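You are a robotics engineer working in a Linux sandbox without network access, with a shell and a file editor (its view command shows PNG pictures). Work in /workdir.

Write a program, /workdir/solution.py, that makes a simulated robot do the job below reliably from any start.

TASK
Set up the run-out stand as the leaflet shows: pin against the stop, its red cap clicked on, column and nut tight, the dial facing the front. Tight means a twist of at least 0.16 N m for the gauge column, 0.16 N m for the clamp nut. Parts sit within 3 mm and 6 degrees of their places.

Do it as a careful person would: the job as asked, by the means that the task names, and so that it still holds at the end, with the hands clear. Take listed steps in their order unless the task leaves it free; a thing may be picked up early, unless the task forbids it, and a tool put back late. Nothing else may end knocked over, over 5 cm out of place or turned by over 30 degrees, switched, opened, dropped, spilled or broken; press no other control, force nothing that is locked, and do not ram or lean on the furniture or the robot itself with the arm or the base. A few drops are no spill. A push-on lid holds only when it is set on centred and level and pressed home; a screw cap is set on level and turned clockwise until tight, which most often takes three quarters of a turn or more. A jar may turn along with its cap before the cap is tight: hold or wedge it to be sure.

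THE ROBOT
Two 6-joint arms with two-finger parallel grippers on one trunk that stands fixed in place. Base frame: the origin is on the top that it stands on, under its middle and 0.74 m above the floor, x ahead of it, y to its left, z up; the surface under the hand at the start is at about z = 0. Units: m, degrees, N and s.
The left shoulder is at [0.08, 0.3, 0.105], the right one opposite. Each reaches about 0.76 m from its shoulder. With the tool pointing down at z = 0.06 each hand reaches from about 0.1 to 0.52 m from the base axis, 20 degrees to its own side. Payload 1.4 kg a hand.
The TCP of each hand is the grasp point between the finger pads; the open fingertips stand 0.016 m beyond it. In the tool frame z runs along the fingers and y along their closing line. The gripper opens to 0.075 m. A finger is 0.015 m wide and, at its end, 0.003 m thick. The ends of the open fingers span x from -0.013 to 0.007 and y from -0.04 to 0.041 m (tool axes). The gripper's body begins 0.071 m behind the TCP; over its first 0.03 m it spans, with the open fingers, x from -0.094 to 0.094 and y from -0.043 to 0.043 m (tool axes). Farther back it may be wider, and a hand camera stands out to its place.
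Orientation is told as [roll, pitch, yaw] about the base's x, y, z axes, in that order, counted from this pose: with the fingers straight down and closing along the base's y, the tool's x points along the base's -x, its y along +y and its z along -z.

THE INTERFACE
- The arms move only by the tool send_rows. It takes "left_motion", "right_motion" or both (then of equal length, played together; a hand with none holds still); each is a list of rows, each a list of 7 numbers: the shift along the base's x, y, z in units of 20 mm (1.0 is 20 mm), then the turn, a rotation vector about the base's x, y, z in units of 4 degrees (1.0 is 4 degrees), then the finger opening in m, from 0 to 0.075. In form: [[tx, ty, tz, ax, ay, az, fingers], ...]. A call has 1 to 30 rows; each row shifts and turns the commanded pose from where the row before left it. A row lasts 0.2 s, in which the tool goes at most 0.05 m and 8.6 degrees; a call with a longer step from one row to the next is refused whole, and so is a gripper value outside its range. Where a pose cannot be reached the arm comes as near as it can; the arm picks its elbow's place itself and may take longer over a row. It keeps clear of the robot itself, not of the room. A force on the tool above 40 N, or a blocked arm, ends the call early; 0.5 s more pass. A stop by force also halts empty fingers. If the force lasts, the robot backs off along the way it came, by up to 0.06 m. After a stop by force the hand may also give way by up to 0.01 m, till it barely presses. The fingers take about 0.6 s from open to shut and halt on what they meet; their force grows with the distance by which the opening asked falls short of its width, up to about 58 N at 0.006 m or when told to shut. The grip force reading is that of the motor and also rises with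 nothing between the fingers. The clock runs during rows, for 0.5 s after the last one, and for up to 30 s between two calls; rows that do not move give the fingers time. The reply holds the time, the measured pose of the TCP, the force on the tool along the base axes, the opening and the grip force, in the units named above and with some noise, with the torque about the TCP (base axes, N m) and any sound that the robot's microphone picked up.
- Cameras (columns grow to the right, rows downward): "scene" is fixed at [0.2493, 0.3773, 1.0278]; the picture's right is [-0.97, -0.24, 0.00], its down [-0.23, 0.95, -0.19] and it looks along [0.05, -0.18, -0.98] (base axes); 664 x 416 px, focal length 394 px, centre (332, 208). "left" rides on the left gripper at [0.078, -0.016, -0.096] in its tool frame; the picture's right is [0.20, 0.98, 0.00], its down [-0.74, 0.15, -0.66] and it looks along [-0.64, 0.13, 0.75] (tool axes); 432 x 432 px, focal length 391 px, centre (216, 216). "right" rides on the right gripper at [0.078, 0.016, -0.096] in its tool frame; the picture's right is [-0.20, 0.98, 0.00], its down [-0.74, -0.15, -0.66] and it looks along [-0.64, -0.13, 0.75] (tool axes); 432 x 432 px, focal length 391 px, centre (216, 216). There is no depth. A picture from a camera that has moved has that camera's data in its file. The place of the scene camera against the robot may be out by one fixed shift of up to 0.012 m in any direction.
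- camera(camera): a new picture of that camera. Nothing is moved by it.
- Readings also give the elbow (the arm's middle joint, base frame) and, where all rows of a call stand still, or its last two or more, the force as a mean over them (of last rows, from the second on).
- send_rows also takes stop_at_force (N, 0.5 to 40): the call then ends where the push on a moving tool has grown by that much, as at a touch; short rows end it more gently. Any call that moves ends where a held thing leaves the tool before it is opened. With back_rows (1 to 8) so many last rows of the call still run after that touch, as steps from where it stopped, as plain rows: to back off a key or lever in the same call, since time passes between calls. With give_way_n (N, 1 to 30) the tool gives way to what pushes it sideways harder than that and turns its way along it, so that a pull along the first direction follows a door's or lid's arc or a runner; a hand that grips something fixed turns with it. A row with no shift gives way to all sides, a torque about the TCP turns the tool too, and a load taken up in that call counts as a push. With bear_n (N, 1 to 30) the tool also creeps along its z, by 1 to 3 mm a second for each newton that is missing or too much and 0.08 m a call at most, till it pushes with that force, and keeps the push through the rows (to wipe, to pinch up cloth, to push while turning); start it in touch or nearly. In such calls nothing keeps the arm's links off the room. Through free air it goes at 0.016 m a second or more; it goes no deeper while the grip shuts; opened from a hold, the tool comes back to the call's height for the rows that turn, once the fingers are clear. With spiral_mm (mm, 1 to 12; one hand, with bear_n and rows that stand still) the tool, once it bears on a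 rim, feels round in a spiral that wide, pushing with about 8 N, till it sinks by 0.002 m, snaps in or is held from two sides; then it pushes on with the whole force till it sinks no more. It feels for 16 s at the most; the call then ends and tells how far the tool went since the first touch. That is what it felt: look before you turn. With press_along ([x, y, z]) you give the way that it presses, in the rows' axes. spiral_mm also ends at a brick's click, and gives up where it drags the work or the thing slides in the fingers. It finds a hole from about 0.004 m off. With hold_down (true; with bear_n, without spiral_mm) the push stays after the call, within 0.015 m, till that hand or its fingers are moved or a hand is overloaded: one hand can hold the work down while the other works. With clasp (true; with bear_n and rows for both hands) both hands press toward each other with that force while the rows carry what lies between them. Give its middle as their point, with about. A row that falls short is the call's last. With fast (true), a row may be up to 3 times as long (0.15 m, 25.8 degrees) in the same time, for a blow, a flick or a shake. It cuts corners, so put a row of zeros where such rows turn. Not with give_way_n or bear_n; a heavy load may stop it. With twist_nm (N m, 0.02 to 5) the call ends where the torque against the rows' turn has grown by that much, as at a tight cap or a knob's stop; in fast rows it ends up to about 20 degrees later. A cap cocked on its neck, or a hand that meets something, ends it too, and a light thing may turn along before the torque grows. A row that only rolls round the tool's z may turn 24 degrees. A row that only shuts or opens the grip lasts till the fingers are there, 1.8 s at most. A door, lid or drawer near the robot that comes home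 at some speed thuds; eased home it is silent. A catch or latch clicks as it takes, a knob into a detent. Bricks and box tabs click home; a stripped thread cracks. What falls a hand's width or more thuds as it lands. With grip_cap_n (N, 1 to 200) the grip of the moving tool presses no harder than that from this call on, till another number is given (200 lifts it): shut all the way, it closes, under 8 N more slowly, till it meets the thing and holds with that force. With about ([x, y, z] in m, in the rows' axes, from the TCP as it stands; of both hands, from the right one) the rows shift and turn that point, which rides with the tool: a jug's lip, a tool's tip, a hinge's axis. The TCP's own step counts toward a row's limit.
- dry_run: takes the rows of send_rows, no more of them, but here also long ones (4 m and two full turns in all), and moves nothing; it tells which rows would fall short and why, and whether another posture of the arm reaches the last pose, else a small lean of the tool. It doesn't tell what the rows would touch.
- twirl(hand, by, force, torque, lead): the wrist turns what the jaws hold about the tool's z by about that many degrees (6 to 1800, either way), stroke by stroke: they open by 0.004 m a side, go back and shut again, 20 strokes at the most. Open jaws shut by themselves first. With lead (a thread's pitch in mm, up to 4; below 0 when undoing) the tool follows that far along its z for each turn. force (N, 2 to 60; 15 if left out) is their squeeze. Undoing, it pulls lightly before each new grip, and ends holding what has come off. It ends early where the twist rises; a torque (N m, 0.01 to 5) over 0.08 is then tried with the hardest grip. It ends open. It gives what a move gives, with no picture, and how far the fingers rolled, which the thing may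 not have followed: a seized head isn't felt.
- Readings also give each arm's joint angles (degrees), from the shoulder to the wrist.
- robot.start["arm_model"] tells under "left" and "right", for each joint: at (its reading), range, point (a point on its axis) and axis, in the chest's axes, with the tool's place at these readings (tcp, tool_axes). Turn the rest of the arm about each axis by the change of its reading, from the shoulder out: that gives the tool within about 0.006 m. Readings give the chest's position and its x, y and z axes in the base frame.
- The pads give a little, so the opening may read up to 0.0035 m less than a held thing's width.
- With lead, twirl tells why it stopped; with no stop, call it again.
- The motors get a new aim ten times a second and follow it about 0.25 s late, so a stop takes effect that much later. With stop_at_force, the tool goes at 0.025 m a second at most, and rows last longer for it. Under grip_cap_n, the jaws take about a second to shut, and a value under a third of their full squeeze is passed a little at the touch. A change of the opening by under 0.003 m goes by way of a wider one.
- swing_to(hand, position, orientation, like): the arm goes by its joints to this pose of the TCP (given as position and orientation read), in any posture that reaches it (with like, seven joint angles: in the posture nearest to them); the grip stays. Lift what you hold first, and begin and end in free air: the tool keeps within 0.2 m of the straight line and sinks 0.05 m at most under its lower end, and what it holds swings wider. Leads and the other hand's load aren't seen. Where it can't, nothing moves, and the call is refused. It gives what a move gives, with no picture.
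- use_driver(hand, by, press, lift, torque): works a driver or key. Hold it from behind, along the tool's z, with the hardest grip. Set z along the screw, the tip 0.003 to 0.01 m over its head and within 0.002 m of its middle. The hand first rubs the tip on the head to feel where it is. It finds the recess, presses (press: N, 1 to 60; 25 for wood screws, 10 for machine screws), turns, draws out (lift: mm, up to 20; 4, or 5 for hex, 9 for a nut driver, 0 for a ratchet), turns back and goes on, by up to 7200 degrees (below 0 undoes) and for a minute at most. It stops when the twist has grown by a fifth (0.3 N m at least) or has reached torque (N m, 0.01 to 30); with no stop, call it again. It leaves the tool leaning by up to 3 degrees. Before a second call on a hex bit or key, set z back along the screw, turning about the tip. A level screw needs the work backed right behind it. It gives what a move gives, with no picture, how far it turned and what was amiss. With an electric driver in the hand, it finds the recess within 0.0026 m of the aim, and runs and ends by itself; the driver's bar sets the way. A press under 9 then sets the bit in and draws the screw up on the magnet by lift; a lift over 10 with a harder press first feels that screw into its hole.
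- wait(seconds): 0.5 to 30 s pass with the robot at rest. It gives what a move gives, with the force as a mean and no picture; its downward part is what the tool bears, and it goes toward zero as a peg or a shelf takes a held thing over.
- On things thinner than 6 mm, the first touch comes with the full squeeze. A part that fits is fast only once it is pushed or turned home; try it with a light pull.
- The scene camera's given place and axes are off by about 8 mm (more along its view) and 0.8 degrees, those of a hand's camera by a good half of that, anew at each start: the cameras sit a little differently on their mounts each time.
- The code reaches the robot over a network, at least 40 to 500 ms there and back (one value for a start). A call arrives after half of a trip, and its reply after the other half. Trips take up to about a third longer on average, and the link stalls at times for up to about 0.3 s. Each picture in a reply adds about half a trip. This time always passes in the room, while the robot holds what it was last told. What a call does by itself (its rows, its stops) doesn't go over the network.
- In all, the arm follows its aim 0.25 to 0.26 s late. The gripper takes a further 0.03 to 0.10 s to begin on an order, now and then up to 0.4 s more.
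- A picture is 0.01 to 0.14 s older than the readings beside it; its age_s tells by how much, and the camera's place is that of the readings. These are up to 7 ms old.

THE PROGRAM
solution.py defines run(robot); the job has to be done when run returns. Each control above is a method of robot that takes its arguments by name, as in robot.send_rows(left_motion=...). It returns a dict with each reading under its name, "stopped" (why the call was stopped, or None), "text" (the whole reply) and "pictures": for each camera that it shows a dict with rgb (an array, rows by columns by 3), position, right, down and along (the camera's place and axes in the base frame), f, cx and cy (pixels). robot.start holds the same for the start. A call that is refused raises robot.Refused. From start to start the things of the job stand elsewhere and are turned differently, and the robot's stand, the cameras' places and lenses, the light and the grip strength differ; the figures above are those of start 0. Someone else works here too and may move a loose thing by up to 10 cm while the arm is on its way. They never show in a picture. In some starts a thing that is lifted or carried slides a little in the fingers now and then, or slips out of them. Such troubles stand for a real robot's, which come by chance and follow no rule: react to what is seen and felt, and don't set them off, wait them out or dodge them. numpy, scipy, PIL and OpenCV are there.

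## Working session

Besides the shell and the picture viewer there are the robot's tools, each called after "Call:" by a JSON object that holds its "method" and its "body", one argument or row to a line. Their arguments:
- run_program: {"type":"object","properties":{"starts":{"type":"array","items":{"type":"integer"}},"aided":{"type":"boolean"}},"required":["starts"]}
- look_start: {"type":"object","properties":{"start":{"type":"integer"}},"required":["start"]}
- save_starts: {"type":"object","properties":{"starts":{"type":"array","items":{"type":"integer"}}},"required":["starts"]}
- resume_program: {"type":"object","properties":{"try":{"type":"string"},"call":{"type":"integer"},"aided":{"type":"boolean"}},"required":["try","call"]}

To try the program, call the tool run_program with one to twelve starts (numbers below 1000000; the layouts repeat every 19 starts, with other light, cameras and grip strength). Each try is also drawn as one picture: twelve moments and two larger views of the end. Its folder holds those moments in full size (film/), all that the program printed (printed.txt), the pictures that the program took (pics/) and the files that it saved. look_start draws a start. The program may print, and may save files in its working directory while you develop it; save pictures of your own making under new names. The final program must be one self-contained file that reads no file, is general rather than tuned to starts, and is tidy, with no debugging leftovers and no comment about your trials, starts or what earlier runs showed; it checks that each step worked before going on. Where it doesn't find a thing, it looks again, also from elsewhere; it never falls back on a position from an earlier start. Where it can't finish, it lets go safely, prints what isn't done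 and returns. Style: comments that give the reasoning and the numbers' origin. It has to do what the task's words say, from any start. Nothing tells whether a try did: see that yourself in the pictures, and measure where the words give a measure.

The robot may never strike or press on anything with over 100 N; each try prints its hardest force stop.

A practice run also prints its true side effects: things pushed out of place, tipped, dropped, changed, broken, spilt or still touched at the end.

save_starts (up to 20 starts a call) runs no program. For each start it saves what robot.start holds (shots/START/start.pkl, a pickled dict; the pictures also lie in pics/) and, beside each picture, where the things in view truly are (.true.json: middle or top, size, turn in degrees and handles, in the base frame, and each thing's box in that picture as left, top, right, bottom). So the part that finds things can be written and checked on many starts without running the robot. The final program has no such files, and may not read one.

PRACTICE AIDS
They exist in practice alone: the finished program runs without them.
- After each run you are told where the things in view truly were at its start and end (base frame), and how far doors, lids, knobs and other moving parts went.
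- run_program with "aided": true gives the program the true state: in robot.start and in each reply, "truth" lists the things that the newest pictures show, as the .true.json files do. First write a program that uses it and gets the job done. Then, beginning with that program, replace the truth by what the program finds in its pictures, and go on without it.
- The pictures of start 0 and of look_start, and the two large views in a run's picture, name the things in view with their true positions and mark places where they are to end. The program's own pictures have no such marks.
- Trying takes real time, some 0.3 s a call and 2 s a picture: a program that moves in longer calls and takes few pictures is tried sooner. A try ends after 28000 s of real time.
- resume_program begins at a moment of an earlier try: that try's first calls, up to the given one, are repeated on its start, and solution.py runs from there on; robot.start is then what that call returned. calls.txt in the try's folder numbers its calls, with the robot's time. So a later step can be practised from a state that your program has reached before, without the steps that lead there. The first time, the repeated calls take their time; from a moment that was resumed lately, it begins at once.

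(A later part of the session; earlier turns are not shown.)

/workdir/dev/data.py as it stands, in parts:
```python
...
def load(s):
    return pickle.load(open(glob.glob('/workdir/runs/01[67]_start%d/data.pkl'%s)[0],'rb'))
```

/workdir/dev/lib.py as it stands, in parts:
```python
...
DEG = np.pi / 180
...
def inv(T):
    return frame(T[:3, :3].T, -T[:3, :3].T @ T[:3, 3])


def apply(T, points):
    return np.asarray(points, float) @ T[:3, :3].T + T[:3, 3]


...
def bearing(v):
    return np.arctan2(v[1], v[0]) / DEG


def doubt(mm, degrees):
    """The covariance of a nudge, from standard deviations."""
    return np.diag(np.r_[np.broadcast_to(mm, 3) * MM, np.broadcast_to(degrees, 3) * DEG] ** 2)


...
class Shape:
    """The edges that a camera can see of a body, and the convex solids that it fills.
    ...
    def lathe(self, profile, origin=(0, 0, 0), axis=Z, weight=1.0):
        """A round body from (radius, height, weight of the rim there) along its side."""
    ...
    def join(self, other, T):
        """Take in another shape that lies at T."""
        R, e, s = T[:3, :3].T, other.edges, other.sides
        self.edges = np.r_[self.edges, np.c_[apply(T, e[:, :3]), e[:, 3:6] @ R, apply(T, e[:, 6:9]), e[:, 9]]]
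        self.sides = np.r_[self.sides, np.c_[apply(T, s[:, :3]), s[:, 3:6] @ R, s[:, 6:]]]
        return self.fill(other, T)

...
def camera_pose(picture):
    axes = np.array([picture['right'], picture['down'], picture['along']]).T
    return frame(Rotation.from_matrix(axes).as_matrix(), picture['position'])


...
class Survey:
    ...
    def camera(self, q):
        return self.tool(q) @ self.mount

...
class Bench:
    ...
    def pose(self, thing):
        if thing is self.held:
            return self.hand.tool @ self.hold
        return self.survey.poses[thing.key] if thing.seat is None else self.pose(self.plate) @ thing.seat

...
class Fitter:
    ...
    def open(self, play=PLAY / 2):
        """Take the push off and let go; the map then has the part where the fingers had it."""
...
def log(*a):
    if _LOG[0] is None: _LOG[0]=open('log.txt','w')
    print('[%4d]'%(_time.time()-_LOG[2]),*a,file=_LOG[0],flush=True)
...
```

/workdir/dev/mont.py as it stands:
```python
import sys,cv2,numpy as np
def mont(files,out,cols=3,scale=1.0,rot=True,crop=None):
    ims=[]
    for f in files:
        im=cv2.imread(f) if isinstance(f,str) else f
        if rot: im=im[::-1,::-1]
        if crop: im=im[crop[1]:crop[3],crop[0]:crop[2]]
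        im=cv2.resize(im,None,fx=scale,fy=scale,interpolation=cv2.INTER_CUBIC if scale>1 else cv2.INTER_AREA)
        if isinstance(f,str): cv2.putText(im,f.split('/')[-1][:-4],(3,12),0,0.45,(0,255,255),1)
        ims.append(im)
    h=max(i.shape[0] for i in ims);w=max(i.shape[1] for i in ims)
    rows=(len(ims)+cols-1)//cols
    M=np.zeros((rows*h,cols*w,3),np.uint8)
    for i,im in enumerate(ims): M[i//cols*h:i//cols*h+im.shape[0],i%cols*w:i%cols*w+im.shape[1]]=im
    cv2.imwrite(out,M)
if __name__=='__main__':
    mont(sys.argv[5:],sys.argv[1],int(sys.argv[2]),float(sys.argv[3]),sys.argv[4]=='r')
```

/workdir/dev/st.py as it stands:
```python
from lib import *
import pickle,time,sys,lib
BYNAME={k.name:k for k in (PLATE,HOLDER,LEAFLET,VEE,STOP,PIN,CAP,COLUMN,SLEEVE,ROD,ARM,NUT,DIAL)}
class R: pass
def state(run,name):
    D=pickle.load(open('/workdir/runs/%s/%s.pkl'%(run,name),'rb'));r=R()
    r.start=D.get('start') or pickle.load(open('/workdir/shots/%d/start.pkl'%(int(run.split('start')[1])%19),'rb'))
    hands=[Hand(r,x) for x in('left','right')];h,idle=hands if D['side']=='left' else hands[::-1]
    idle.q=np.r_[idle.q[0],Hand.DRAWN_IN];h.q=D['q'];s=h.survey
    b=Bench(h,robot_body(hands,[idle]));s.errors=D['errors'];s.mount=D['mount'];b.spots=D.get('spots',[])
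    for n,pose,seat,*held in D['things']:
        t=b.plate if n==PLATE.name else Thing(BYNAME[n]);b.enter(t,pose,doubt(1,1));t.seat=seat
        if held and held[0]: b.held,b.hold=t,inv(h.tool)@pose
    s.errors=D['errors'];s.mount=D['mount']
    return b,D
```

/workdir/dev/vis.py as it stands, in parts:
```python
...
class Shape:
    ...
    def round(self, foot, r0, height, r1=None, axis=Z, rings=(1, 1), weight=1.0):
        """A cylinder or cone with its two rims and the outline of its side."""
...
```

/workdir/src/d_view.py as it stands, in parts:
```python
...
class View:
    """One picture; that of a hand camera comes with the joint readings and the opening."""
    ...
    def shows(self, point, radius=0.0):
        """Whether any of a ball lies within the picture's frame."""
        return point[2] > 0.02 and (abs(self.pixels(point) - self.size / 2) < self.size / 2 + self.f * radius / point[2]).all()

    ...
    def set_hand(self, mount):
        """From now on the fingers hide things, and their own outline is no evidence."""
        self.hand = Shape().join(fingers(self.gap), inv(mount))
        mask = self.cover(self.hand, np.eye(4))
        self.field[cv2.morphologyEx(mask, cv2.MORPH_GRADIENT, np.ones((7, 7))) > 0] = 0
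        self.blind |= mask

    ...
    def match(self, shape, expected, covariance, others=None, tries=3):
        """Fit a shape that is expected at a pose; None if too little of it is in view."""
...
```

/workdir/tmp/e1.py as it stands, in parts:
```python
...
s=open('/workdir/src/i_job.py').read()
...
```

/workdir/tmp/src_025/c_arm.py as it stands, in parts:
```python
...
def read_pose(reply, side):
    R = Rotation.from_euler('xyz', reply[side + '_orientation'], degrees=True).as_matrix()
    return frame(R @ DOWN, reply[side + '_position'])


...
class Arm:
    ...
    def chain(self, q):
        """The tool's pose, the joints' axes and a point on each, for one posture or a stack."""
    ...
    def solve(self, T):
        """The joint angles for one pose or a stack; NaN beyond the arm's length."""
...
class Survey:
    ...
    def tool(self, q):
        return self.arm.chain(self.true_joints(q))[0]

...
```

```bash
cd /workdir; grep -n "shove" -A4 runs/029_start{5,7,11,18}/log.txt | grep -v "rank\|^--" | cut -c1-200; grep -h "found gauge arm\|truly" runs/029_start{7,11}/log.txt | cut -c1-150; sed -n '/^\[1401\]/,/^\[1407\] STEP/p' runs/029_start5/log.txt | cut -c1-260;  grep -n "blocked" -B8 -A3 runs/029_start1/log.txt | cut -c1-220 | head -40
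```

```text
runs/029_start5/log.txt:393:[1419]   shove [ 35.8 135.6  19.4] [180.    0.   11.9] [25.82 25.09  0.  ]
runs/029_start5/log.txt-394-[1424] STEP 8 gauge arm the gauge arm is not where it was t=989
runs/029_start5/log.txt:410:[1617]   shove [ 41.5 140.4  19.4] [-180.     0.   135.2] [25.89 25.02  0.  ]
runs/029_start5/log.txt-411-[1622] STEP 8 gauge arm the gauge arm is not where it was t=1123
runs/029_start7/log.txt:391:[1420]   shove [ 36.5 150.6  19.4] [180.    0.    1.9] [ 58.15 -18.42   0.  ]
runs/029_start7/log.txt-392-[1425]    KEYS {'stopped in row 11 (left hand)': "the force on the tool changed by as much as was asked; the commanded pose now lies on the row's line, as far along as the 
runs/029_start7/log.txt-393-[1425]    STOP stopped in row 11 (left hand): the force on the tool changed by as much as was asked; the commanded pose now lies on the row's line, as far along as the tool
runs/029_start7/log.txt-394-[1425] STEP 8 gauge arm the gauge arm is not where it was t=1052
runs/029_start7/log.txt:405:[1462]   shove [ 35.3 154.6  19.4] [180.    0.  121.5] [ 86.67 -27.73   0.  ]
runs/029_start7/log.txt-406-[1473] STEP 8 gauge arm the gauge arm is not where it was t=1102
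runs/029_start7/log.txt-408-[1488]   found gauge arm [142. 123.   8.] TRUE [([0.137, 0.121, 0.008], 167.0, 0)] 147
runs/029_start7/log.txt-409-[1488]   sight gauge arm score 0.85 len 263 [ 0.82  0.39 -0.38 -0.09 -0.11 -0.08] 148
runs/029_start11/log.txt:376:[1204]   shove [ 41.1 139.1  19.4] [180.    0.    3.5] [ 88.74 -20.16   0.  ]
runs/029_start11/log.txt-377-[1207]    KEYS {'stopped in row 8 (left hand)': "the force on the tool changed by as much as was asked; the commanded pose now lies on the row's line, as far along as the 
runs/029_start11/log.txt-378-[1207]    STOP stopped in row 8 (left hand): the force on the tool changed by as much as was asked; the commanded pose now lies on the row's line, as far along as the tool
runs/029_start11/log.txt-379-[1207] STEP 8 gauge arm the gauge arm is not where it was t=800
runs/029_start11/log.txt:390:[1246]   shove [ 42.  138.7  19.5] [180.    0.    3.8] [ 88.74 -20.16   0.  ]
runs/029_start11/log.txt-391-[1257] STEP 8 gauge arm the gauge arm is not where it was t=845
runs/029_start11/log.txt-393-[1292]   found gauge arm [152. 124.   8.] TRUE [([0.16, 0.126, 0.008], -168.0, 0)] 142
runs/029_start11/log.txt-394-[1292]   sight gauge arm score 0.86 len 255 [-1.07 -0.05  0.52  0.25  0.09  0.07] 143
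runs/029_start18/log.txt:356:[1144]   shove [ 79.6 131.3  19.4] [-180.     0.   174.9] [40.63 81.42  0.  ]
runs/029_start18/log.txt-357-[1154] STEP 8 gauge arm the gauge arm is not where it was t=738
[ 307]   found gauge arm [ 65. 141.   8.] TRUE [([0.059, 0.143, 0.008], 163.0, 0)] 15
[1448]   found gauge arm [ 64. 146.   8.] TRUE [([0.059, 0.143, 0.008], 163.0, 0)] 145
[1448]   truly [([0.059, 0.143, 0.008], 163.0, 0)]
[1488]   found gauge arm [142. 123.   8.] TRUE [([0.137, 0.121, 0.008], 167.0, 0)] 147
[1488]   truly [([0.137, 0.121, 0.008], 167.0, 0)]
[2346]   truly [([0.51, 0.205, 0.036], -164.0, 8)]
[ 257]   found gauge arm [ 70. 132.   8.] TRUE [([0.081, 0.135, 0.008], 167.0, 0)] 18
[1229]   found gauge arm [ 72. 132.   8.] TRUE [([0.081, 0.135, 0.008], 167.0, 0)] 140
[1229]   truly [([0.081, 0.135, 0.008], 167.0, 0)]
[1292]   found gauge arm [152. 124.   8.] TRUE [([0.16, 0.126, 0.008], -168.0, 0)] 142
[1292]   truly [([0.16, 0.126, 0.008], -168.0, 0)]
[1401]  plan gauge arm direct 12.2
[1407]    no route [-94. -29. 125.  77.   8.  41.]
[1407] STEP 8 gauge arm no grip on the gauge arm is within reach t=968
387-[1152]    objection left hand would fall short: row 15, 16, 17, 18, 19, 20 (row 15: the arm would meet the robot's body; short by 0.006 m and 1.0 degrees; another posture of the arm reaches the last pose)
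388-[1152]    objection left hand would fall short: row 14, 15, 16, 17, 18, 19 (row 14: the arm would meet the robot's body; short by 0.009 m and 1.0 degrees; another posture of the arm reaches the last pose)
389-[1152]    no route [-119.  -10.  113.   73.    3.   47.]
390-[1154]    objection left hand would fall short: row 13, 14, 15, 16, 17 (row 13: the arm would meet the robot's body; short by 0.004 m and 0.0 degrees; no clear posture reaches the last pose from here; it does with th
391-[1154]    no route [-114.  -13.  116.   74.    3.   52.]
392-[1156]    objection left hand would fall short: row 15, 16, 17, 18, 19, 20 (row 15: the arm would meet the robot's body; short by 0.006 m and 1.0 degrees; another posture of the arm reaches the last pose)
393-[1156]    objection left hand would fall short: row 15, 16, 17, 18, 19, 20 (row 15: the arm would meet the robot's body; short by 0.012 m and 2.0 degrees; another posture of the arm reaches the last pose)
394-[1156]    objection left hand would fall short: row 14, 15, 16, 17, 18 (row 14: the arm would meet the robot's body; short by 0.01 m and 2.0 degrees; another posture of the arm reaches the last pose)
395:[1161]    KEYS {'the left forearm leant on something, up to 15 N': '', 'stopped in row 30 (left hand)': 'the arm was blocked; the commanded pose is now the measured one'}
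396:[1161]    STOP stopped in row 30 (left hand): the arm was blocked; the commanded pose is now the measured one [0.7 0.1 0.2] 0.0498
397:[1161] STEP 8 gauge arm the arm did not get through: stopped in row 30 (left hand): the arm was blocked; the commanded pose is now the measured one t=746
398-[1162]    objection left hand would fall short: row 3 (row 3: the arm would meet the robot's body; short by 0.012 m and 1.0 degrees; another posture of the arm reaches the last pose)
399-[1162]    objection left hand would fall short: row 3 (row 3: the arm would meet the robot's body; short by 0.012 m and 1.0 degrees; another posture of the arm reaches the last pose)
400-[1168]   plate score 0.75 len 953 [ 0.08  0.7  -0.81  0.   -0.77 -0.17] 135
```

```bash
cd /workdir; cat > dev/t43.py <<'E'
from st import *
import glob,re
lib.log=lambda *a:0
for run in sorted(glob.glob('/workdir/runs/029_*')+glob.glob('/workdir/runs/025_*')):
    run=run.split('/')[-1]
    try: b,D=state(run,'state_00_0')
    except Exception as e: print(run,e);continue
    L=open('/workdir/runs/%s/log.txt'%run).read()
    foot=b.hand.arm.foot;out=[]
    for name in ('base plate','gauge arm','clamp nut','red cap','holder'):
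        m=re.search(r'found %s \[.*?\] TRUE \[\(\[(.*?)\]'%name,L)
        if not m: continue
        t=np.array(eval(m.group(1)));th=[x for x in b.things if x.kind.name==name][0];e=apply(b.pose(th),th.kind.middle)
        out.append('%s %+.1f° %+.0f'%(name.split()[-1],(bearing(e-foot)-bearing(t-foot)+180)%360-180,1000*(np.linalg.norm((e-foot)[:2])-np.linalg.norm((t-foot)[:2]))))
    print(run,' | '.join(out),(b.survey.errors/DEG).round(1)[:8])
E
cd tmp; python ../dev/t43.py; sed -n 1,172p ../src/c_arm.py | sed -n 60,172p
```

```text
025_start0 plate +1.8° +7 | arm +2.6° -2 | nut +2.1° +2 | cap +1.8° -1 | holder +0.7° +11 [ 0.   0.4 -0.5 -1.9 -1.2  4.6 -0.   0.4]
025_start10 plate -1.1° -1 | arm -1.1° +1 | nut -1.0° -2 | cap -0.9° +2 | holder -1.1° -1 [ 0.  -0.3  0.5 -1.2  1.8 -1.  -0.   0.9]
025_start11 plate -1.2° -10 | arm -3.8° +1 | nut -2.2° -3 | cap -2.1° +3 | holder +0.0° -9 [ 0.   0.1  0.4  1.8  1.   0.9 -0.1  0.6]
025_start12 plate -2.0° -11 | arm -6.0° -1 | nut -2.1° -1 | cap -2.5° +9 | holder +0.0° -14 [ 0.   0.6  0.3  3.2 -0.3 -0.2 -0.2  0.1]
025_start17 plate -0.1° +9 | arm +1.7° +8 | nut +0.2° +7 | cap +0.4° +12 | holder -0.7° +9 [ 0.  -0.4  0.3 -2.4  2.1  0.4  0.1  0.8]
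025_start18 plate +1.3° -7 | arm -0.8° -5 | nut -0.3° -5 | cap +0.0° -1 | holder +1.6° -4 [-0.  -0.2  0.3  0.7 -3.4  1.4 -0.2  0.8]
025_start2 plate -0.7° -2 | arm -1.6° +1 | nut -1.1° +2 | cap -0.9° +6 | holder +0.0° -3 [ 0.   0.3 -0.2  0.7  0.2 -3.  -0.4  0.8]
025_start3 plate -0.1° -2 | arm -0.7° +3 | nut -0.4° -0 | cap -0.3° +2 | holder +0.3° -0 [ 0.  -0.   0.3  0.2 -0.6 -1.5  0.2  0.5]
025_start6 plate +0.9° -3 | arm +0.2° -1 | nut +0.7° -3 | cap +0.3° +2 | holder +0.9° -1 [ 0.  -0.4  0.6 -0.3 -1.3  1.6  0.1  0.8]
025_start7 plate +0.5° +5 | arm +2.1° +2 | nut +0.9° +3 | cap +0.6° +7 | holder +0.2° +7 [ 0.   0.1 -0.2 -1.4 -0.2 -0.2 -0.   0.7]
025_start8 plate +1.2° +6 | arm +2.7° -0 | nut +2.0° +2 | cap +1.7° +6 | holder +0.5° +8 [ 0.  -0.3  0.3 -2.2 -0.6  1.8 -0.1  0.6]
025_start9 plate +1.3° +10 | arm +4.7° +1 | nut +2.6° +3 | cap +2.2° +4 | holder +0.7° +11 [-0.   0.1 -0.2 -2.6 -2.  -2.6  0.1  0.7]
029_start1 plate +0.6° -20 | arm -4.7° +2 | nut -2.8° -10 | cap -2.8° -3 | holder +1.8° -17 [ 0.  -0.5  1.4  3.2 -2.3  3.4 -0.1  0.8]
029_start10 plate -1.3° +1 | arm -1.1° +4 | nut -1.2° +1 | cap -1.0° +4 | holder -1.3° +1 [-0.  -0.1  0.4 -1.4  2.  -0.9 -0.1  1. ]
029_start11 plate -1.1° -9 | arm -3.7° +2 | nut -2.1° -3 | cap -2.0° +3 | holder +0.1° -8 [ 0.   0.3  0.3  1.8  0.9  0.9 -0.   0.4]
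029_start12 plate -1.8° -11 | arm -5.7° -1 | nut -2.1° -1 | cap -2.5° +9 | holder +0.1° -13 [ 0.   0.6  0.1  3.2 -0.3 -0.1 -0.2  0.2]
029_start14 plate -0.5° -8 | arm -1.8° -7 | nut -1.3° -9 | cap -1.5° -7 | holder +0.1° +1 [-0.   0.   0.4  1.5  2.1  0.8 -0.1  0.8]
029_start17 plate -0.1° +9 | arm +1.7° +7 | nut +0.2° +7 | cap +0.5° +10 | holder -0.7° +9 [ 0.  -0.4  0.3 -2.4  2.1  0.5  0.   0.7]
029_start18 plate +1.4° -7 | arm -0.4° -5 | nut +0.0° -5 | cap +0.3° -1 | holder +1.6° -5 [ 0.  -0.1  0.3  0.7 -3.5  1.3 -0.2  0.8]
029_start2 plate -0.7° -2 | arm -1.4° +1 | nut -1.0° +1 | cap -0.9° +5 | holder +0.0° -3 [ 0.   0.3 -0.2  0.6  0.2 -2.8 -0.4  0.7]
029_start5 plate +1.0° +2 | arm +1.1° +2 | nut +0.8° +2 | cap +0.7° +5 | holder +0.7° +3 [ 0.   0.  -0.1 -0.6 -1.5 -0.1 -0.2  1. ]
029_start7 plate +0.4° +5 | arm +2.2° +2 | nut +0.8° +3 | cap +0.8° +8 | holder +0.1° +7 [ 0.   0.1 -0.2 -1.4 -0.  -0.  -0.   0.7]
029_start8 plate +1.3° +7 | arm +2.7° +1 | nut +2.0° +4 | cap +1.6° +7 | holder +0.5° +9 [ 0.  -0.2  0.  -2.2 -0.6  1.8  0.   0.8]
029_start9 plate +1.3° +11 | arm +4.6° +2 | nut +2.6° +5 | cap +2.1° +7 | holder +0.7° +14 [-0.   0.2 -0.4 -2.6 -2.  -2.6  0.1  0.3]
        a, b, drop = self.links
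        r = np.hypot(w[..., 0], w[..., 1]) - self.shoulder[0] - drop * np.sin(pitch)
        z = w[..., 2] - self.shoulder[1] - drop * np.cos(pitch)
        with np.errstate(invalid='ignore'):
            elbow = np.arccos((r * r + z * z - a * a - b * b) / (2 * a * b))
        lift = np.arctan2(r, z) - np.arctan2(b * np.sin(elbow), a + b * np.cos(elbow))
        side, roll = -np.arcsin(np.clip(left[..., 2], -1, 1)), np.arctan2(left[..., 0], left[..., 1])
        return np.stack([heading, lift, elbow, pitch - lift - elbow, side, roll], -1)

    def margin(self, q):
        """Degrees to the nearest joint limit; an elbow within 10 degrees of straight counts as one."""
        room = np.minimum(q - self.limits[:, 0], self.limits[:, 1] - q).min(-1)
        return np.nan_to_num(np.minimum(room, q[..., 2] - 10 * DEG) / DEG, nan=-99)


class Survey:
    """Least squares over all sightings, for the arm's errors and the things' places together.

    The errors are an offset of each joint, a sag of the three hinges that grows with the
    lever of what hangs on them, and the camera's seat on the hand.
    """
    PLAY = 0.12 * DEG       # what stays unexplained in each joint from one posture to the next
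    USUAL = DEG * np.array([0, 0, 0, 0, 0, 0, 0.45, 1.5, 1.5])
    # An offset of the first joint would only turn the whole map, so it is held at zero.
    SPREAD = DEG * np.array([0.01, 0.7, 0.7, 3, 3, 3, 0.5, 0.7, 0.7])

    def __init__(self, arm, mount):
        self.arm, self.mount = arm, mount
        self.errors = self.USUAL.copy()
        self.mount_prior = (mount, doubt(4, 0.4))
        self.poses, self.priors, self.sightings = {}, {}, []
        self.adjust(1)

    @staticmethod
    def effect(q):
        """How the nine error terms enter the six joints."""
        reach = np.sin(np.cumsum(q[..., 1:4], -1)) * [1.0, 0.63, 0.3]      # each link's share of the load
        lever = np.cumsum(reach[..., ::-1], -1)[..., ::-1] - [1.0, 0.6, 0]   # counted from mid-table
        E = np.zeros(q.shape + (9,))
        E[..., range(6), range(6)] = 1
        E[..., [1, 2, 3], [6, 7, 8]] = lever
        return E

    def true_joints(self, q):
        return q + self.effect(q) @ self.errors

    def motor_joints(self, T):
        """The readings at which the tool truly is at T."""
        true = q = self.arm.solve(T)
        for _ in range(2):
            q = true - self.effect(q) @ self.errors
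        return q

    def tool(self, q):
        return self.arm.chain(self.true_joints(q))[0]

    def camera(self, q):
        return self.tool(q) @ self.mount

    def _linearise(self, q, pose):
        """The pose in the camera's frame, and how it changes with the errors and with play."""
        tool, axes, points = self.arm.chain(self.true_joints(q))
        R, seen = pose[:3, :3], inv(tool @ self.mount) @ pose
        joints = -np.c_[np.cross(axes, pose[:3, 3] - points) @ R, axes @ R].T
        play = joints @ joints.T * self.PLAY ** 2 + doubt(0.2, 0.15)
        return seen, np.c_[joints @ self.effect(q), -carried(seen)], play

    def _columns(self, key):
        return np.r_[:15, 15 + 6 * list(self.poses).index(key) + np.arange(6)]

    def expect(self, q, key):
        """Where the camera should see a thing, with the covariance of that."""
        seen, J, play = self._linearise(q, self.poses[key])
        J, columns = np.c_[J, np.eye(6)], self._columns(key)
        return seen, J @ self.covariance[np.ix_(columns, columns)] @ J.T + play

    def view_doubt(self, q, pose):
        """The covariance that the arm's errors alone give to the sight of a pose."""
        _, J, play = self._linearise(q, pose)
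        return J @ self.covariance[:15, :15] @ J.T + play

    def place(self, key, pose, covariance):
        self.poses[key], self.priors[key] = pose, (pose, covariance)
        self.adjust(1)

    def add(self, key, q, match):
        soften = np.linalg.inv(np.eye(6) + match.H @ self._linearise(q, self.poses[key])[2])
        self.sightings.append((key, q, match.pose, soften @ match.H, soften @ match.b))
        self.adjust(2)

    def adjust(self, rounds):
        size = 15 + 6 * len(self.poses)
        for _ in range(rounds):
            A, g = np.zeros((size, size)), np.zeros(size)
            A[:9, :9], g[:9] = np.diag(self.SPREAD ** -2), (self.USUAL - self.errors) / self.SPREAD ** 2
            bodies = [(self.mount, self.mount_prior)] + [(self.poses[k], self.priors[k]) for k in self.poses]
            for i, (now, (mean, covariance)) in enumerate(bodies):
                block = slice(9 + 6 * i, 15 + 6 * i)
                A[block, block] = np.linalg.inv(covariance)
                g[block] = A[block, block] @ offset(now, mean)
            for key, q, seen, H, b in self.sightings:
                expected, J, _ = self._linearise(q, self.poses[key])
                J, columns, miss = np.c_[J, np.eye(6)], self._columns(key), offset(expected, seen)
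                trust = 1 / np.sqrt(1 + miss @ H @ miss / 12)       # a wrong match must not drag the rest along
                A[np.ix_(columns, columns)] += trust * J.T @ H @ J
                g[columns] += trust * J.T @ (b + H @ miss)
            self.covariance = np.linalg.inv(A)
            step = self.covariance @ g
            self.errors = self.errors + step[:9]
            self.mount = nudge(self.mount, step[9:15])
            for key in self.poses:
                self.poses[key] = nudge(self.poses[key], step[self._columns(key)[15:]])
```

```bash
cd /workdir; sed -n 1,60p src/c_arm.py; cd tmp; cat > ../dev/t44.py <<'E'
from st import *
import glob,re
lib.log=lambda *a:0
rows=[]
for run in sorted(glob.glob('/workdir/runs/029_*')+glob.glob('/workdir/runs/025_*')+glob.glob('/workdir/runs/024_*')):
    run=run.split('/')[-1]
    try: b,D=state(run,'state_00_0')
    except Exception as e: continue
    L=open('/workdir/runs/%s/log.txt'%run).read()
    foot=b.hand.arm.foot;A=[];y=[]
    for name in ('base plate','gauge arm','clamp nut','red cap','holder','end stop','height sleeve','gauge column'):
        m=re.search(r'found %s \[.*?\] TRUE \[\(\[(.*?)\]'%name,L)
        if not m: continue
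        t=np.array(eval(m.group(1)));th=[x for x in b.things if x.kind.name==name][0];e=apply(b.pose(th),th.kind.middle)
        w=np.cross(Z,t-foot)*DEG*1000
        A+=[[1,0,w[0]],[0,1,w[1]]];y+=list((e-t)[:2]*1000)
    x,*_=np.linalg.lstsq(np.array(A),np.array(y),rcond=None);res=np.array(y)-np.array(A)@x
    st=b.hand.robot.start;read=read_pose(st,b.hand.side);q=b.hand.arm.solve(read)
    d=(b.survey.tool(q)-read)[:3,3]*1000
    print(run,'shift',x[:2].round(1),'turn %.1f'%x[2],'rms %.1f'%res.std(),'start error',d.round(1),(b.hand.arm.chain(np.radians(st[b.hand.side+'_joint angles'])[[0,1,3,4,5,6]]*0+q)[0]-read)[:3,3].round(4))
E
python ../dev/t44.py
```

```text
# ---------------------------------------------------------------- the arm and its errors

def read_pose(reply, side):
    R = Rotation.from_euler('xyz', reply[side + '_orientation'], degrees=True).as_matrix()
    return frame(R @ DOWN, reply[side + '_position'])


def camera_pose(picture):
    axes = np.array([picture['right'], picture['down'], picture['along']]).T
    return frame(Rotation.from_matrix(axes).as_matrix(), picture['position'])


class Arm:
    """A turn about z, three hinges about y, then x and z through the wrist point.

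    Lengths and limits come from arm_model. Angles count from the arm standing straight up.
    """

    def __init__(self, start, side):
        model, real = start['arm_model'][side], [0, 1, 3, 4, 5, 6]     # the third joint is a blank
        chest = np.array(start['chest position'])
        point, axis = np.array(model['point'])[real] + chest, unit(np.array(model['axis'])[real])
        tool = frame(Rotation.from_matrix(np.array(model['tool_axes']).T).as_matrix(), model['tcp'] + chest)
        wrist = point[5] + axis[5] * (axis[5] @ (point[4] - point[5]))
        self.foot = np.r_[point[0, :2], 0.0]
        self.shoulder = np.array([np.linalg.norm((point[1] - self.foot)[:2]), point[1, 2]])
        self.links = np.linalg.norm(np.diff(np.r_[point[1:4], [wrist]], axis=0), axis=1)
        self.wrist = apply(inv(tool), wrist)
        q = self.solve(tool)
        sign = np.sign((self.chain(q)[1] * axis).sum(1))
        travel = DEG * (np.array(model['range'])[real] - np.array(model['at'])[real, None])
        self.limits = np.sort(q[:, None] + sign[:, None] * travel, axis=1)

    def chain(self, q):
        """The tool's pose, the joints' axes and a point on each, for one posture or a stack."""
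        c, s = np.cos(q)[..., None], np.sin(q)[..., None]
        ahead = c[..., 0, :] * X + s[..., 0, :] * Y
        left = np.cross(Z, ahead)
        points = [self.foot + 0 * ahead, self.foot + self.shoulder[0] * ahead + self.shoulder[1] * Z]
        for i, length in enumerate(self.links):
            pitch = q[..., 1:i + 2].sum(-1)[..., None]
            along = np.sin(pitch) * ahead + np.cos(pitch) * Z
            points.append(points[-1] + length * along)
        x = np.cross(left, along)
        y, z = c[..., 4, :] * left + s[..., 4, :] * along, c[..., 4, :] * along - s[..., 4, :] * left
        T = np.zeros(q.shape[:-1] + (4, 4)) + np.eye(4)
        T[..., :3, :3] = np.stack([c[..., 5, :] * x + s[..., 5, :] * y, c[..., 5, :] * y - s[..., 5, :] * x, z], -1)
        T[..., :3, 3] = points[-1] - T[..., :3, :3] @ self.wrist
        return T, np.stack([Z + 0 * z, left, left, left, x, z], -2), np.stack(points + points[-1:], -2)

    def solve(self, T):
        """The joint angles for one pose or a stack; NaN beyond the arm's length."""
        R = T[..., :3, :3]
        w = T[..., :3, 3] + R @ self.wrist - self.foot
        heading = np.arctan2(w[..., 1], w[..., 0])
        c, s = np.cos(heading)[..., None], np.sin(heading)[..., None]
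        ahead, left = c * R[..., 0, :] + s * R[..., 1, :], c * R[..., 1, :] - s * R[..., 0, :]
        pitch = np.arctan2(ahead[..., 2], R[..., 2, 2]) % (2 * np.pi)
        a, b, drop = self.links
024_start1 shift [-18.2  -0.1] turn 1.4 rms 1.6 start error [-14.6 -10.5   0.5] [ 0. -0. -0.]
024_start11 shift [-9.3 -3.5] turn 0.2 rms 1.7 start error [-1.8 -7.6 -2.9] [ 0.  0. -0.]
024_start12 shift [-15.9  -6.6] turn 0.6 rms 2.0 start error [-14.1   0.4  -1. ] [ 0.  0. -0.]
024_start13 shift [ 8.1 -7.4] turn 0.3 rms 2.8 start error [ 8.  -5.5 -0.3] [-0.  0.  0.]
024_start14 shift [-8.5  1. ] turn -1.3 rms 1.0 start error [-8.5 -5.6 -0. ] [-0.  0.  0.]
024_start15 shift [-8.2  0.4] turn -0.7 rms 1.1 start error [-6.5 -3.1 -1.3] [ 0. -0.  0.]
024_start16 shift [ 4.5 -1.2] turn -0.2 rms 1.9 start error [ 5.  -1.  -0.7] [0. 0. 0.]
024_start4 shift [-10.7  -3.3] turn 0.3 rms 2.1 start error [-6.  -9.3 -0.9] [-0.  0. -0.]
024_start5 shift [ 2.1 -1.9] turn 0.7 rms 1.2 start error [ 3.   4.1 -0.3] [-0.  0. -0.]
025_start0 shift [9.  3.8] turn 0.3 rms 0.9 start error [10.3  7.  -1.3] [0. 0. 0.]
025_start10 shift [ 0.8 -0.8] turn -0.9 rms 1.5 start error [ 2.9 -6.1 -1.4] [0. 0. 0.]
025_start11 shift [-10.1  -3.3] turn 0.1 rms 1.4 start error [-1.9 -8.7 -2. ] [ 0.  0. -0.]
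025_start12 shift [-15.5  -6.3] turn 0.7 rms 1.9 start error [-14.3   0.7  -1.2] [ 0.  0. -0.]
025_start17 shift [ 8.3 -5.2] turn -0.2 rms 1.3 start error [ 8.8 -5.9 -0.3] [ 0.  0. -0.]
025_start18 shift [-6.3  1.4] turn 1.3 rms 1.2 start error [-4.3 11.   0.7] [-0.  0. -0.]
025_start2 shift [-3.6 -5. ] turn 0.4 rms 1.0 start error [-1.8 -2.7 -0.1] [0. 0. 0.]
025_start3 shift [-2.  -1.9] turn 0.4 rms 1.4 start error [-1.7  0.5 -0.8] [ 0.  0. -0.]
025_start6 shift [-0.8  0.9] turn 0.6 rms 1.6 start error [-1.4  5.  -0.1] [0. 0. 0.]
025_start7 shift [ 6. -2.] turn 0.2 rms 1.9 start error [ 4.3  5.3 -0.4] [-0.  0. -0.]
025_start8 shift [ 7.6 -0.4] turn 0.6 rms 1.1 start error [ 2.5  9.  -0.1] [ 0.  0. -0.]
025_start9 shift [10.5  0.7] turn 0.4 rms 1.2 start error [ 1.1 10.9  0.6] [-0. -0. -0.]
029_start1 shift [-18.9   0.8] turn 1.3 rms 1.1 start error [-14.8 -11.3   0.3] [ 0. -0. -0.]
029_start10 shift [ 2.8 -0.8] turn -0.9 rms 1.6 start error [ 4.4 -6.4 -1.7] [0. 0. 0.]
029_start11 shift [-9.8 -3.3] turn 0.2 rms 1.4 start error [-1.8 -8.3 -2.8] [ 0.  0. -0.]
029_start12 shift [-15.2  -6.2] turn 0.7 rms 2.2 start error [-14.   1.  -1.] [ 0.  0. -0.]
029_start14 shift [-7.7  1.6] turn -1.3 rms 1.2 start error [-8.  -5.4 -0.4] [-0.  0.  0.]
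029_start17 shift [ 8.4 -4. ] turn -0.3 rms 1.0 start error [ 8.8 -5.6 -0.3] [ 0.  0. -0.]
029_start18 shift [-5.9  1.3] turn 1.5 rms 1.0 start error [-4.2 11.1  0.4] [-0.  0. -0.]
029_start2 shift [-3.4 -4.3] turn 0.3 rms 0.9 start error [-1.8 -2.6 -0.5] [0. 0. 0.]
029_start5 shift [ 2.1 -1.7] turn 0.7 rms 1.1 start error [ 3.1  4.4 -0.2] [-0.  0. -0.]
029_start7 shift [ 6.1 -2.3] turn 0.1 rms 1.9 start error [ 4.5  5.  -0.3] [-0.  0. -0.]
029_start8 shift [ 7.7 -2.6] turn 0.8 rms 2.6 start error [3.  9.9 0.3] [ 0.  0. -0.]
029_start9 shift [11.6 -2. ] turn 0.6 rms 2.9 start error [ 1.6 11.9  1.4] [-0. -0. -0.]
```

```bash
cd /workdir; grep -h "STOP stopped" runs/029_start{7,11}/log.txt | grep "force on the tool" | sed 's/the force.*tool/…/' | cut -c1-200; ls runs/029_start1/pics | head -30 | tr '\n' ' '; ls runs/029_start1/pics | wc -l
```

```text
[1425]    STOP stopped in row 11 (left hand): … got [-1.5  0.8  8.4] 0.0
[1207]    STOP stopped in row 8 (left hand): … got [0.  0.6 3.1] 0.0002
000_left.json 000_left.png 000_right.json 000_right.png 000_scene.json 000_scene.png 004_scene.json 004_scene.png 007_left.json 007_left.png 009_left.json 009_left.png 011_left.json 011_left.png 015_left.json 015_left.png 018_left.json 018_left.png 021_left.json 021_left.png 025_left.json 025_left.png 028_left.json 028_left.png 031_left.json 031_left.png 035_left.json 035_left.png 038_left.json 038_left.png 346
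```

```bash
cd /workdir; r=runs/029_start1/pics; python dev/mont.py tmp/m.png 3 0.9 r $r/015_left.png $r/018_left.png $r/021_left.png $r/038_left.png $r/035_left.png $(ls $r/*_left.png | sed -n 13p); python - <<'E'
import cv2
im=cv2.imread('/workdir/runs/029_start1/pics/004_scene.png');m=cv2.imread('/workdir/tmp/m.png')
import numpy as np
c=cv2.resize(im[40:240,340:640],None,fx=3.88,fy=3.88,interpolation=cv2.INTER_CUBIC)[:500]
c=cv2.resize(c,(m.shape[1],c.shape[0]))
cv2.imwrite('/workdir/tmp/m.png',np.vstack([m,c]))
E
```

```text
(no output)
```

View /workdir/tmp/m.png

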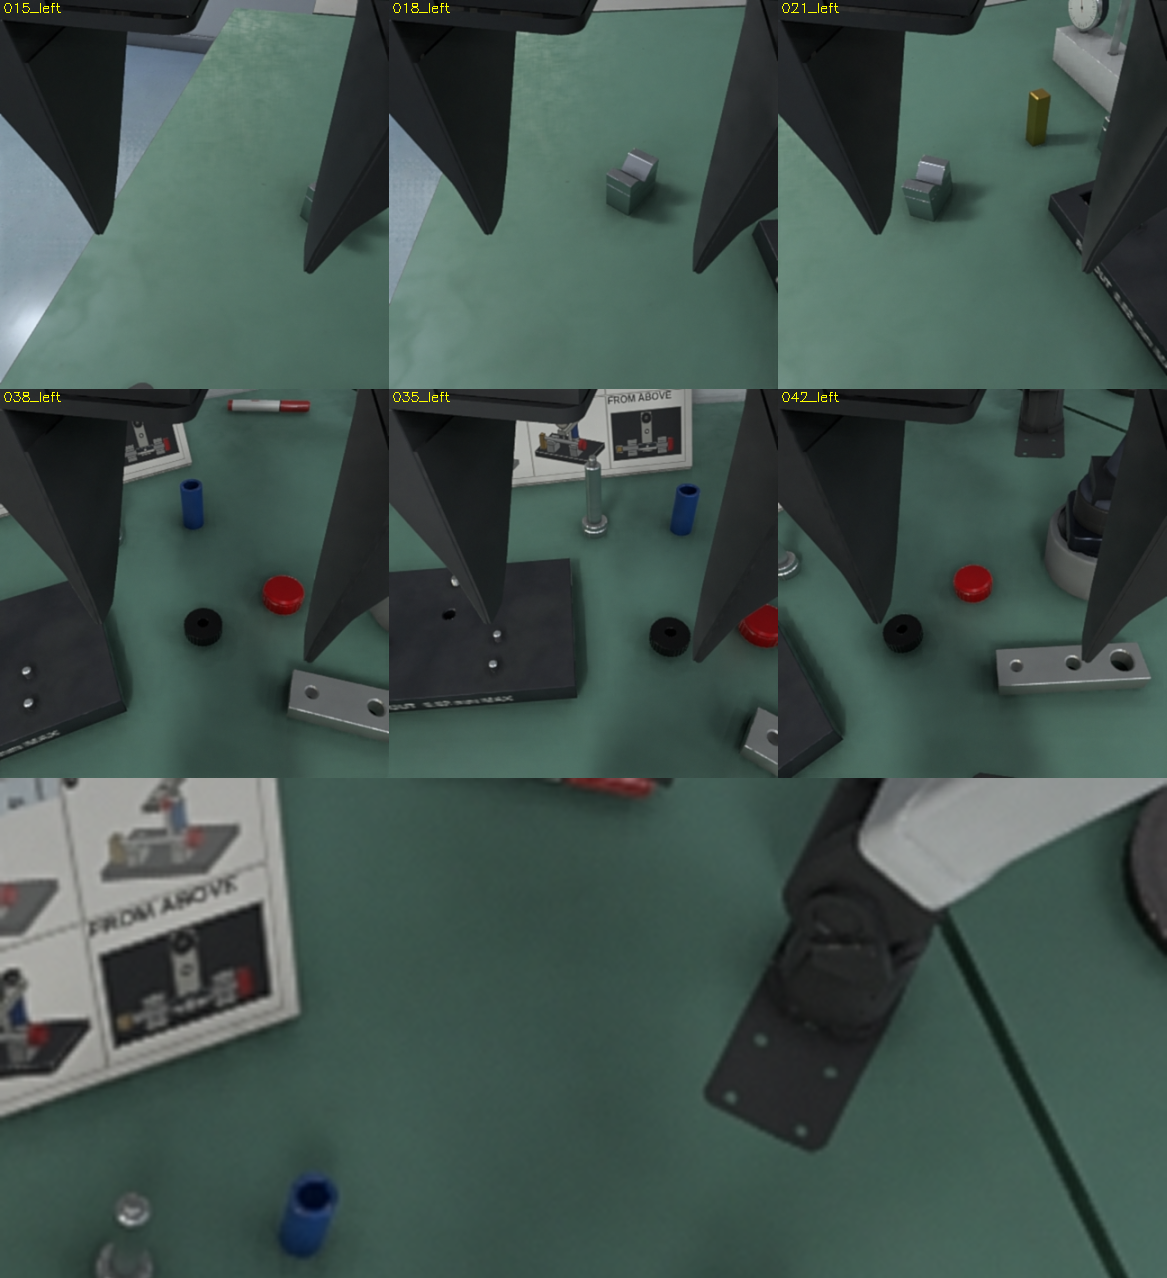

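```bash
cd /workdir; sed -n 1,75p src/d_view.py; cat > dev/t45.py <<'E'
from st import *
import glob,json
from PIL import Image
from mont import mont
lib.log=lambda *a:0
def views(run,b,upto=120):
    out=[]
    for f in sorted(glob.glob('/workdir/runs/%s/pics/*_%s.png'%(run,b.hand.side))):
        n=int(f.split('/')[-1].split('_')[0])
        if not 12<n<upto: continue
        p=json.load(open(f[:-3]+'json'));p['rgb']=np.array(Image.open(f))[...,:3]
        if 'position' not in p: print(p.keys())
        if not out:
            p0=json.load(open('/workdir/runs/%s/pics/000_%s.json'%(run,b.hand.side)))
        q=b.hand.arm.solve(camera_pose(p)@inv(b.hand.nominal))
        if not View.shows.__get__(type('V',(),dict(f=p['f'],centre=np.array([p['cx'],p['cy']]),size=np.array([432,432])))()) : pass
        seen=apply(inv(b.survey.camera(q)),[0,0,0.02]);px=seen[:2]/seen[2]*p['f']
        if seen[2]>0 and abs(px).max()<230:
            v=View(p,q,0.075);v.set_hand(b.survey.mount);out.append((n,v))
    return out
if __name__=='__main__':
  ims=[]
  for run in sys.argv[1:]:
    b,D=state(run,'state_00_0')
    for n,v in views(run,b):
        eye=b.survey.camera(v.q);best=[]
        for r in (44,46,48,50,52,54):
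            for h in (30,35,40,45,50):
                sh=Shape().lathe([(r,0,1),(r,h,1)])
                m=v.match(sh,inv(eye),doubt([15,15,0.5],0.2),None,3)
                if m: best.append((round(m.score,2),round(m.length),r,h,((eye@m.pose)[:3,3]*1000).round(1),m.pose))
        best.sort(key=lambda x:-x[0])
        if best: print(run,n,*[x[:5] for x in best[:2]])
E
cd tmp; python ../dev/t45.py 029_start1 029_start9 029_start12 029_start5 2>&1 | sed 's/np.float[0-9]*//g; s/array//g' | cut -c1-170
```

```text
# ---------------------------------------------------------------- pictures

# pose: in the camera's frame; score: the share of the visible edge that was found;
# length: the weight of that visible edge; H, b: the normal equations of a further nudge.
Match = namedtuple('Match', 'pose score length H b')


def sample(image, pixels):
    return cv2.remap(image, pixels.astype(np.float32), None, cv2.INTER_LINEAR)


def doubled(normals):
    """Directions by their doubled angles, so that light-to-dark and dark-to-light agree."""
    return np.c_[normals[:, 0] ** 2 - normals[:, 1] ** 2, 2 * normals[:, 0] * normals[:, 1]]


def agreement(field, pixels, normals, weights):
    """How well a field of edge directions fits an outline, for each row of places of its points."""
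    return sample(field, pixels).reshape(len(pixels), -1) @ (doubled(normals) * weights[:, None]).ravel() / weights.sum()


class View:
    """One picture; that of a hand camera comes with the joint readings and the opening."""
    RAIL_ROW = 380      # below this row the gripper's own rail fills a hand camera's picture
    FAINT = 0.04        # an edge of this contrast per pixel counts half

    def __init__(self, picture, q=None, gap=None):
        self.picture, self.q, self.gap, self.rgb = picture, q, gap, picture['rgb']
        self.f, self.centre = float(picture['f']), np.array([picture['cx'], picture['cy']], np.float32) - 0.5
        self.size = np.array([self.rgb.shape[1], self.rgb.shape[0] if q is None else self.RAIL_ROW])
        self.tone = cv2.GaussianBlur(self.rgb.astype(np.float32), (0, 0), 0.7)
        self.hand, self.blind, self.claimed = Shape(), np.zeros(self.rgb.shape[:2], np.uint8), None
        # The field holds each pixel's edge direction, as a doubled angle.
        gx, gy = (self._contrast(cv2.Sobel(self.tone, -1, *d) / 8) for d in ((1, 0), (0, 1)))
        xx, yy, xy = (gx * gx).sum(2), (gy * gy).sum(2), (gx * gy).sum(2)
        faint = (self.FAINT * (self.tone.mean(2) + 25)) ** 2
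        self.field = (np.dstack([xx - yy, 2 * xy]) / (xx + yy + faint)[..., None]).astype(np.float32)
        self.field[self.size[1]:], self.blind[self.size[1]:] = 0, 1

    @staticmethod
    def _contrast(change):
        """Brightness and colour changes side by side; colour counts double, as shadows have none."""
        grey = change.mean(-1, keepdims=True)
        return np.concatenate([grey, (change - grey) * (2 / 3 ** 0.5)], -1)

    def pixels(self, points):
        return self.f * points[..., :2] / points[..., 2:] + self.centre

    def shows(self, point, radius=0.0):
        """Whether any of a ball lies within the picture's frame."""
        return point[2] > 0.02 and (abs(self.pixels(point) - self.size / 2) < self.size / 2 + self.f * radius / point[2]).all()

    def rays(self, pixels):
        return np.concatenate([(pixels - self.centre) / self.f, np.ones(pixels.shape[:-1] + (1,))], -1)

    def cover(self, shape, pose):
        """A mask of the pixels that a shape's solids fill."""
        mask = np.zeros(self.rgb.shape[:2], np.uint8)
        for corners in shape.corners:
            points = apply(pose, corners)
            near, far = points[points[:, 2] < 0.02], points[points[:, 2] >= 0.02]
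            if len(far):        # what reaches behind the camera is cut off just before it
                share = (0.02 - near[:, None, 2:]) / (far[:, 2:] - near[:, None, 2:])
                points = np.r_[far, (near[:, None] + share * (far - near[:, None])).reshape(-1, 3)]
                cv2.fillConvexPoly(mask, cv2.convexHull(self.pixels(points).round().astype(np.int32)), 1)
        return mask

    def set_hand(self, mount):
        """From now on the fingers hide things, and their own outline is no evidence."""
        self.hand = Shape().join(fingers(self.gap), inv(mount))
        mask = self.cover(self.hand, np.eye(4))
        self.field[cv2.morphologyEx(mask, cv2.MORPH_GRADIENT, np.ones((7, 7))) > 0] = 0
        self.blind |= mask

029_start1 42 ((0.58), 148, 46, 45, ([-9.2, -2.3,  0. ])) ((0.56), 151, 48, 45, ([-11. ,  -3.2,  -0. ]))
029_start1 105 ((0.4), 31, 44, 30, ([ 27.8, -12.8,  -0. ])) ((0.4), 31, 44, 35, ([ 27.8, -12.8,  -0. ]))
029_start9 39 ((0.67), 91, 50, 45, ([11. , -5.5,  0.1])) ((0.62), 85, 54, 45, ([ 9.8, -9.9,  0. ]))
029_start9 43 ((0.57), 223, 52, 45, ([10.1, -7.8, -0.2])) ((0.54), 218, 50, 45, ([11.1, -6.7,  0.1]))
029_start9 112 ((0.68), 74, 50, 35, ([ 8.3, -4.1,  0. ])) ((0.68), 74, 50, 40, ([ 8.3, -4.1,  0. ]))
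029_start9 115 ((0.56), 252, 50, 45, ([ 8.5, -3.7,  0.1])) ((0.54), 177, 44, 30, ([-29.6, -35.6,   0.1]))
029_start9 118 ((0.6), 196, 50, 35, ([-25.8, -31.9,   0.1])) ((0.59), 193, 48, 35, ([-25.5, -29.9,   0.2]))
029_start12 36 ((0.73), 61, 52, 50, ([-16.,  -9.,   0.])) ((0.72), 59, 54, 50, ([-17.9, -10.1,   0. ]))
029_start12 39 ((0.57), 139, 44, 50, ([-7.5, -7. , -0. ])) ((0.57), 143, 48, 45, ([-11.3,  -9.8,   0.1]))
029_start12 43 ((0.6), 303, 50, 45, ([-14. , -11.7,   0. ])) ((0.57), 313, 52, 45, ([-14.6, -14.4,  -0.1]))
029_start12 107 ((0.7), 45, 54, 35, ([-28.2,  -6.4,   0.1])) ((0.69), 45, 52, 35, ([-26.1,  -6.2,   0.1]))
029_start5 39 ((0.62), 134, 52, 45, ([ 2.3, -6.1, -0.2])) ((0.59), 135, 54, 40, ([ 0.5, -9. , -0. ]))
029_start5 43 ((0.61), 303, 50, 45, ([ 2.8, -4.7,  0.1])) ((0.55), 293, 48, 45, ([ 4.8, -2.9,  0.1]))
029_start5 101 ((0.66), 160, 50, 45, ([ 2.5, -1.1,  0.1])) ((0.66), 151, 50, 50, ([ 2.5, -1. ,  0.1]))
029_start5 104 ((0.63), 144, 44, 35, ([-32.9, -24.8,   0. ])) ((0.63), 144, 46, 35, ([-34. , -26.7,  -0. ]))
029_start5 107 ((0.64), 155, 50, 50, ([ 2.5, -1.1, -0.1])) ((0.64), 155, 52, 45, ([ 0.5, -4.1,  0. ]))
029_start5 110 ((0.56), 290, 50, 40, ([ 1.2, -2.8,  0.1])) ((0.56), 300, 52, 40, ([-0.7, -3.8, -0.1]))
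029_start5 114 ((0.54), 116, 44, 35, ([  9.6, -11.4,   0. ])) ((0.54), 101, 44, 45, ([-10.9, -16.7,  -0. ]))
```

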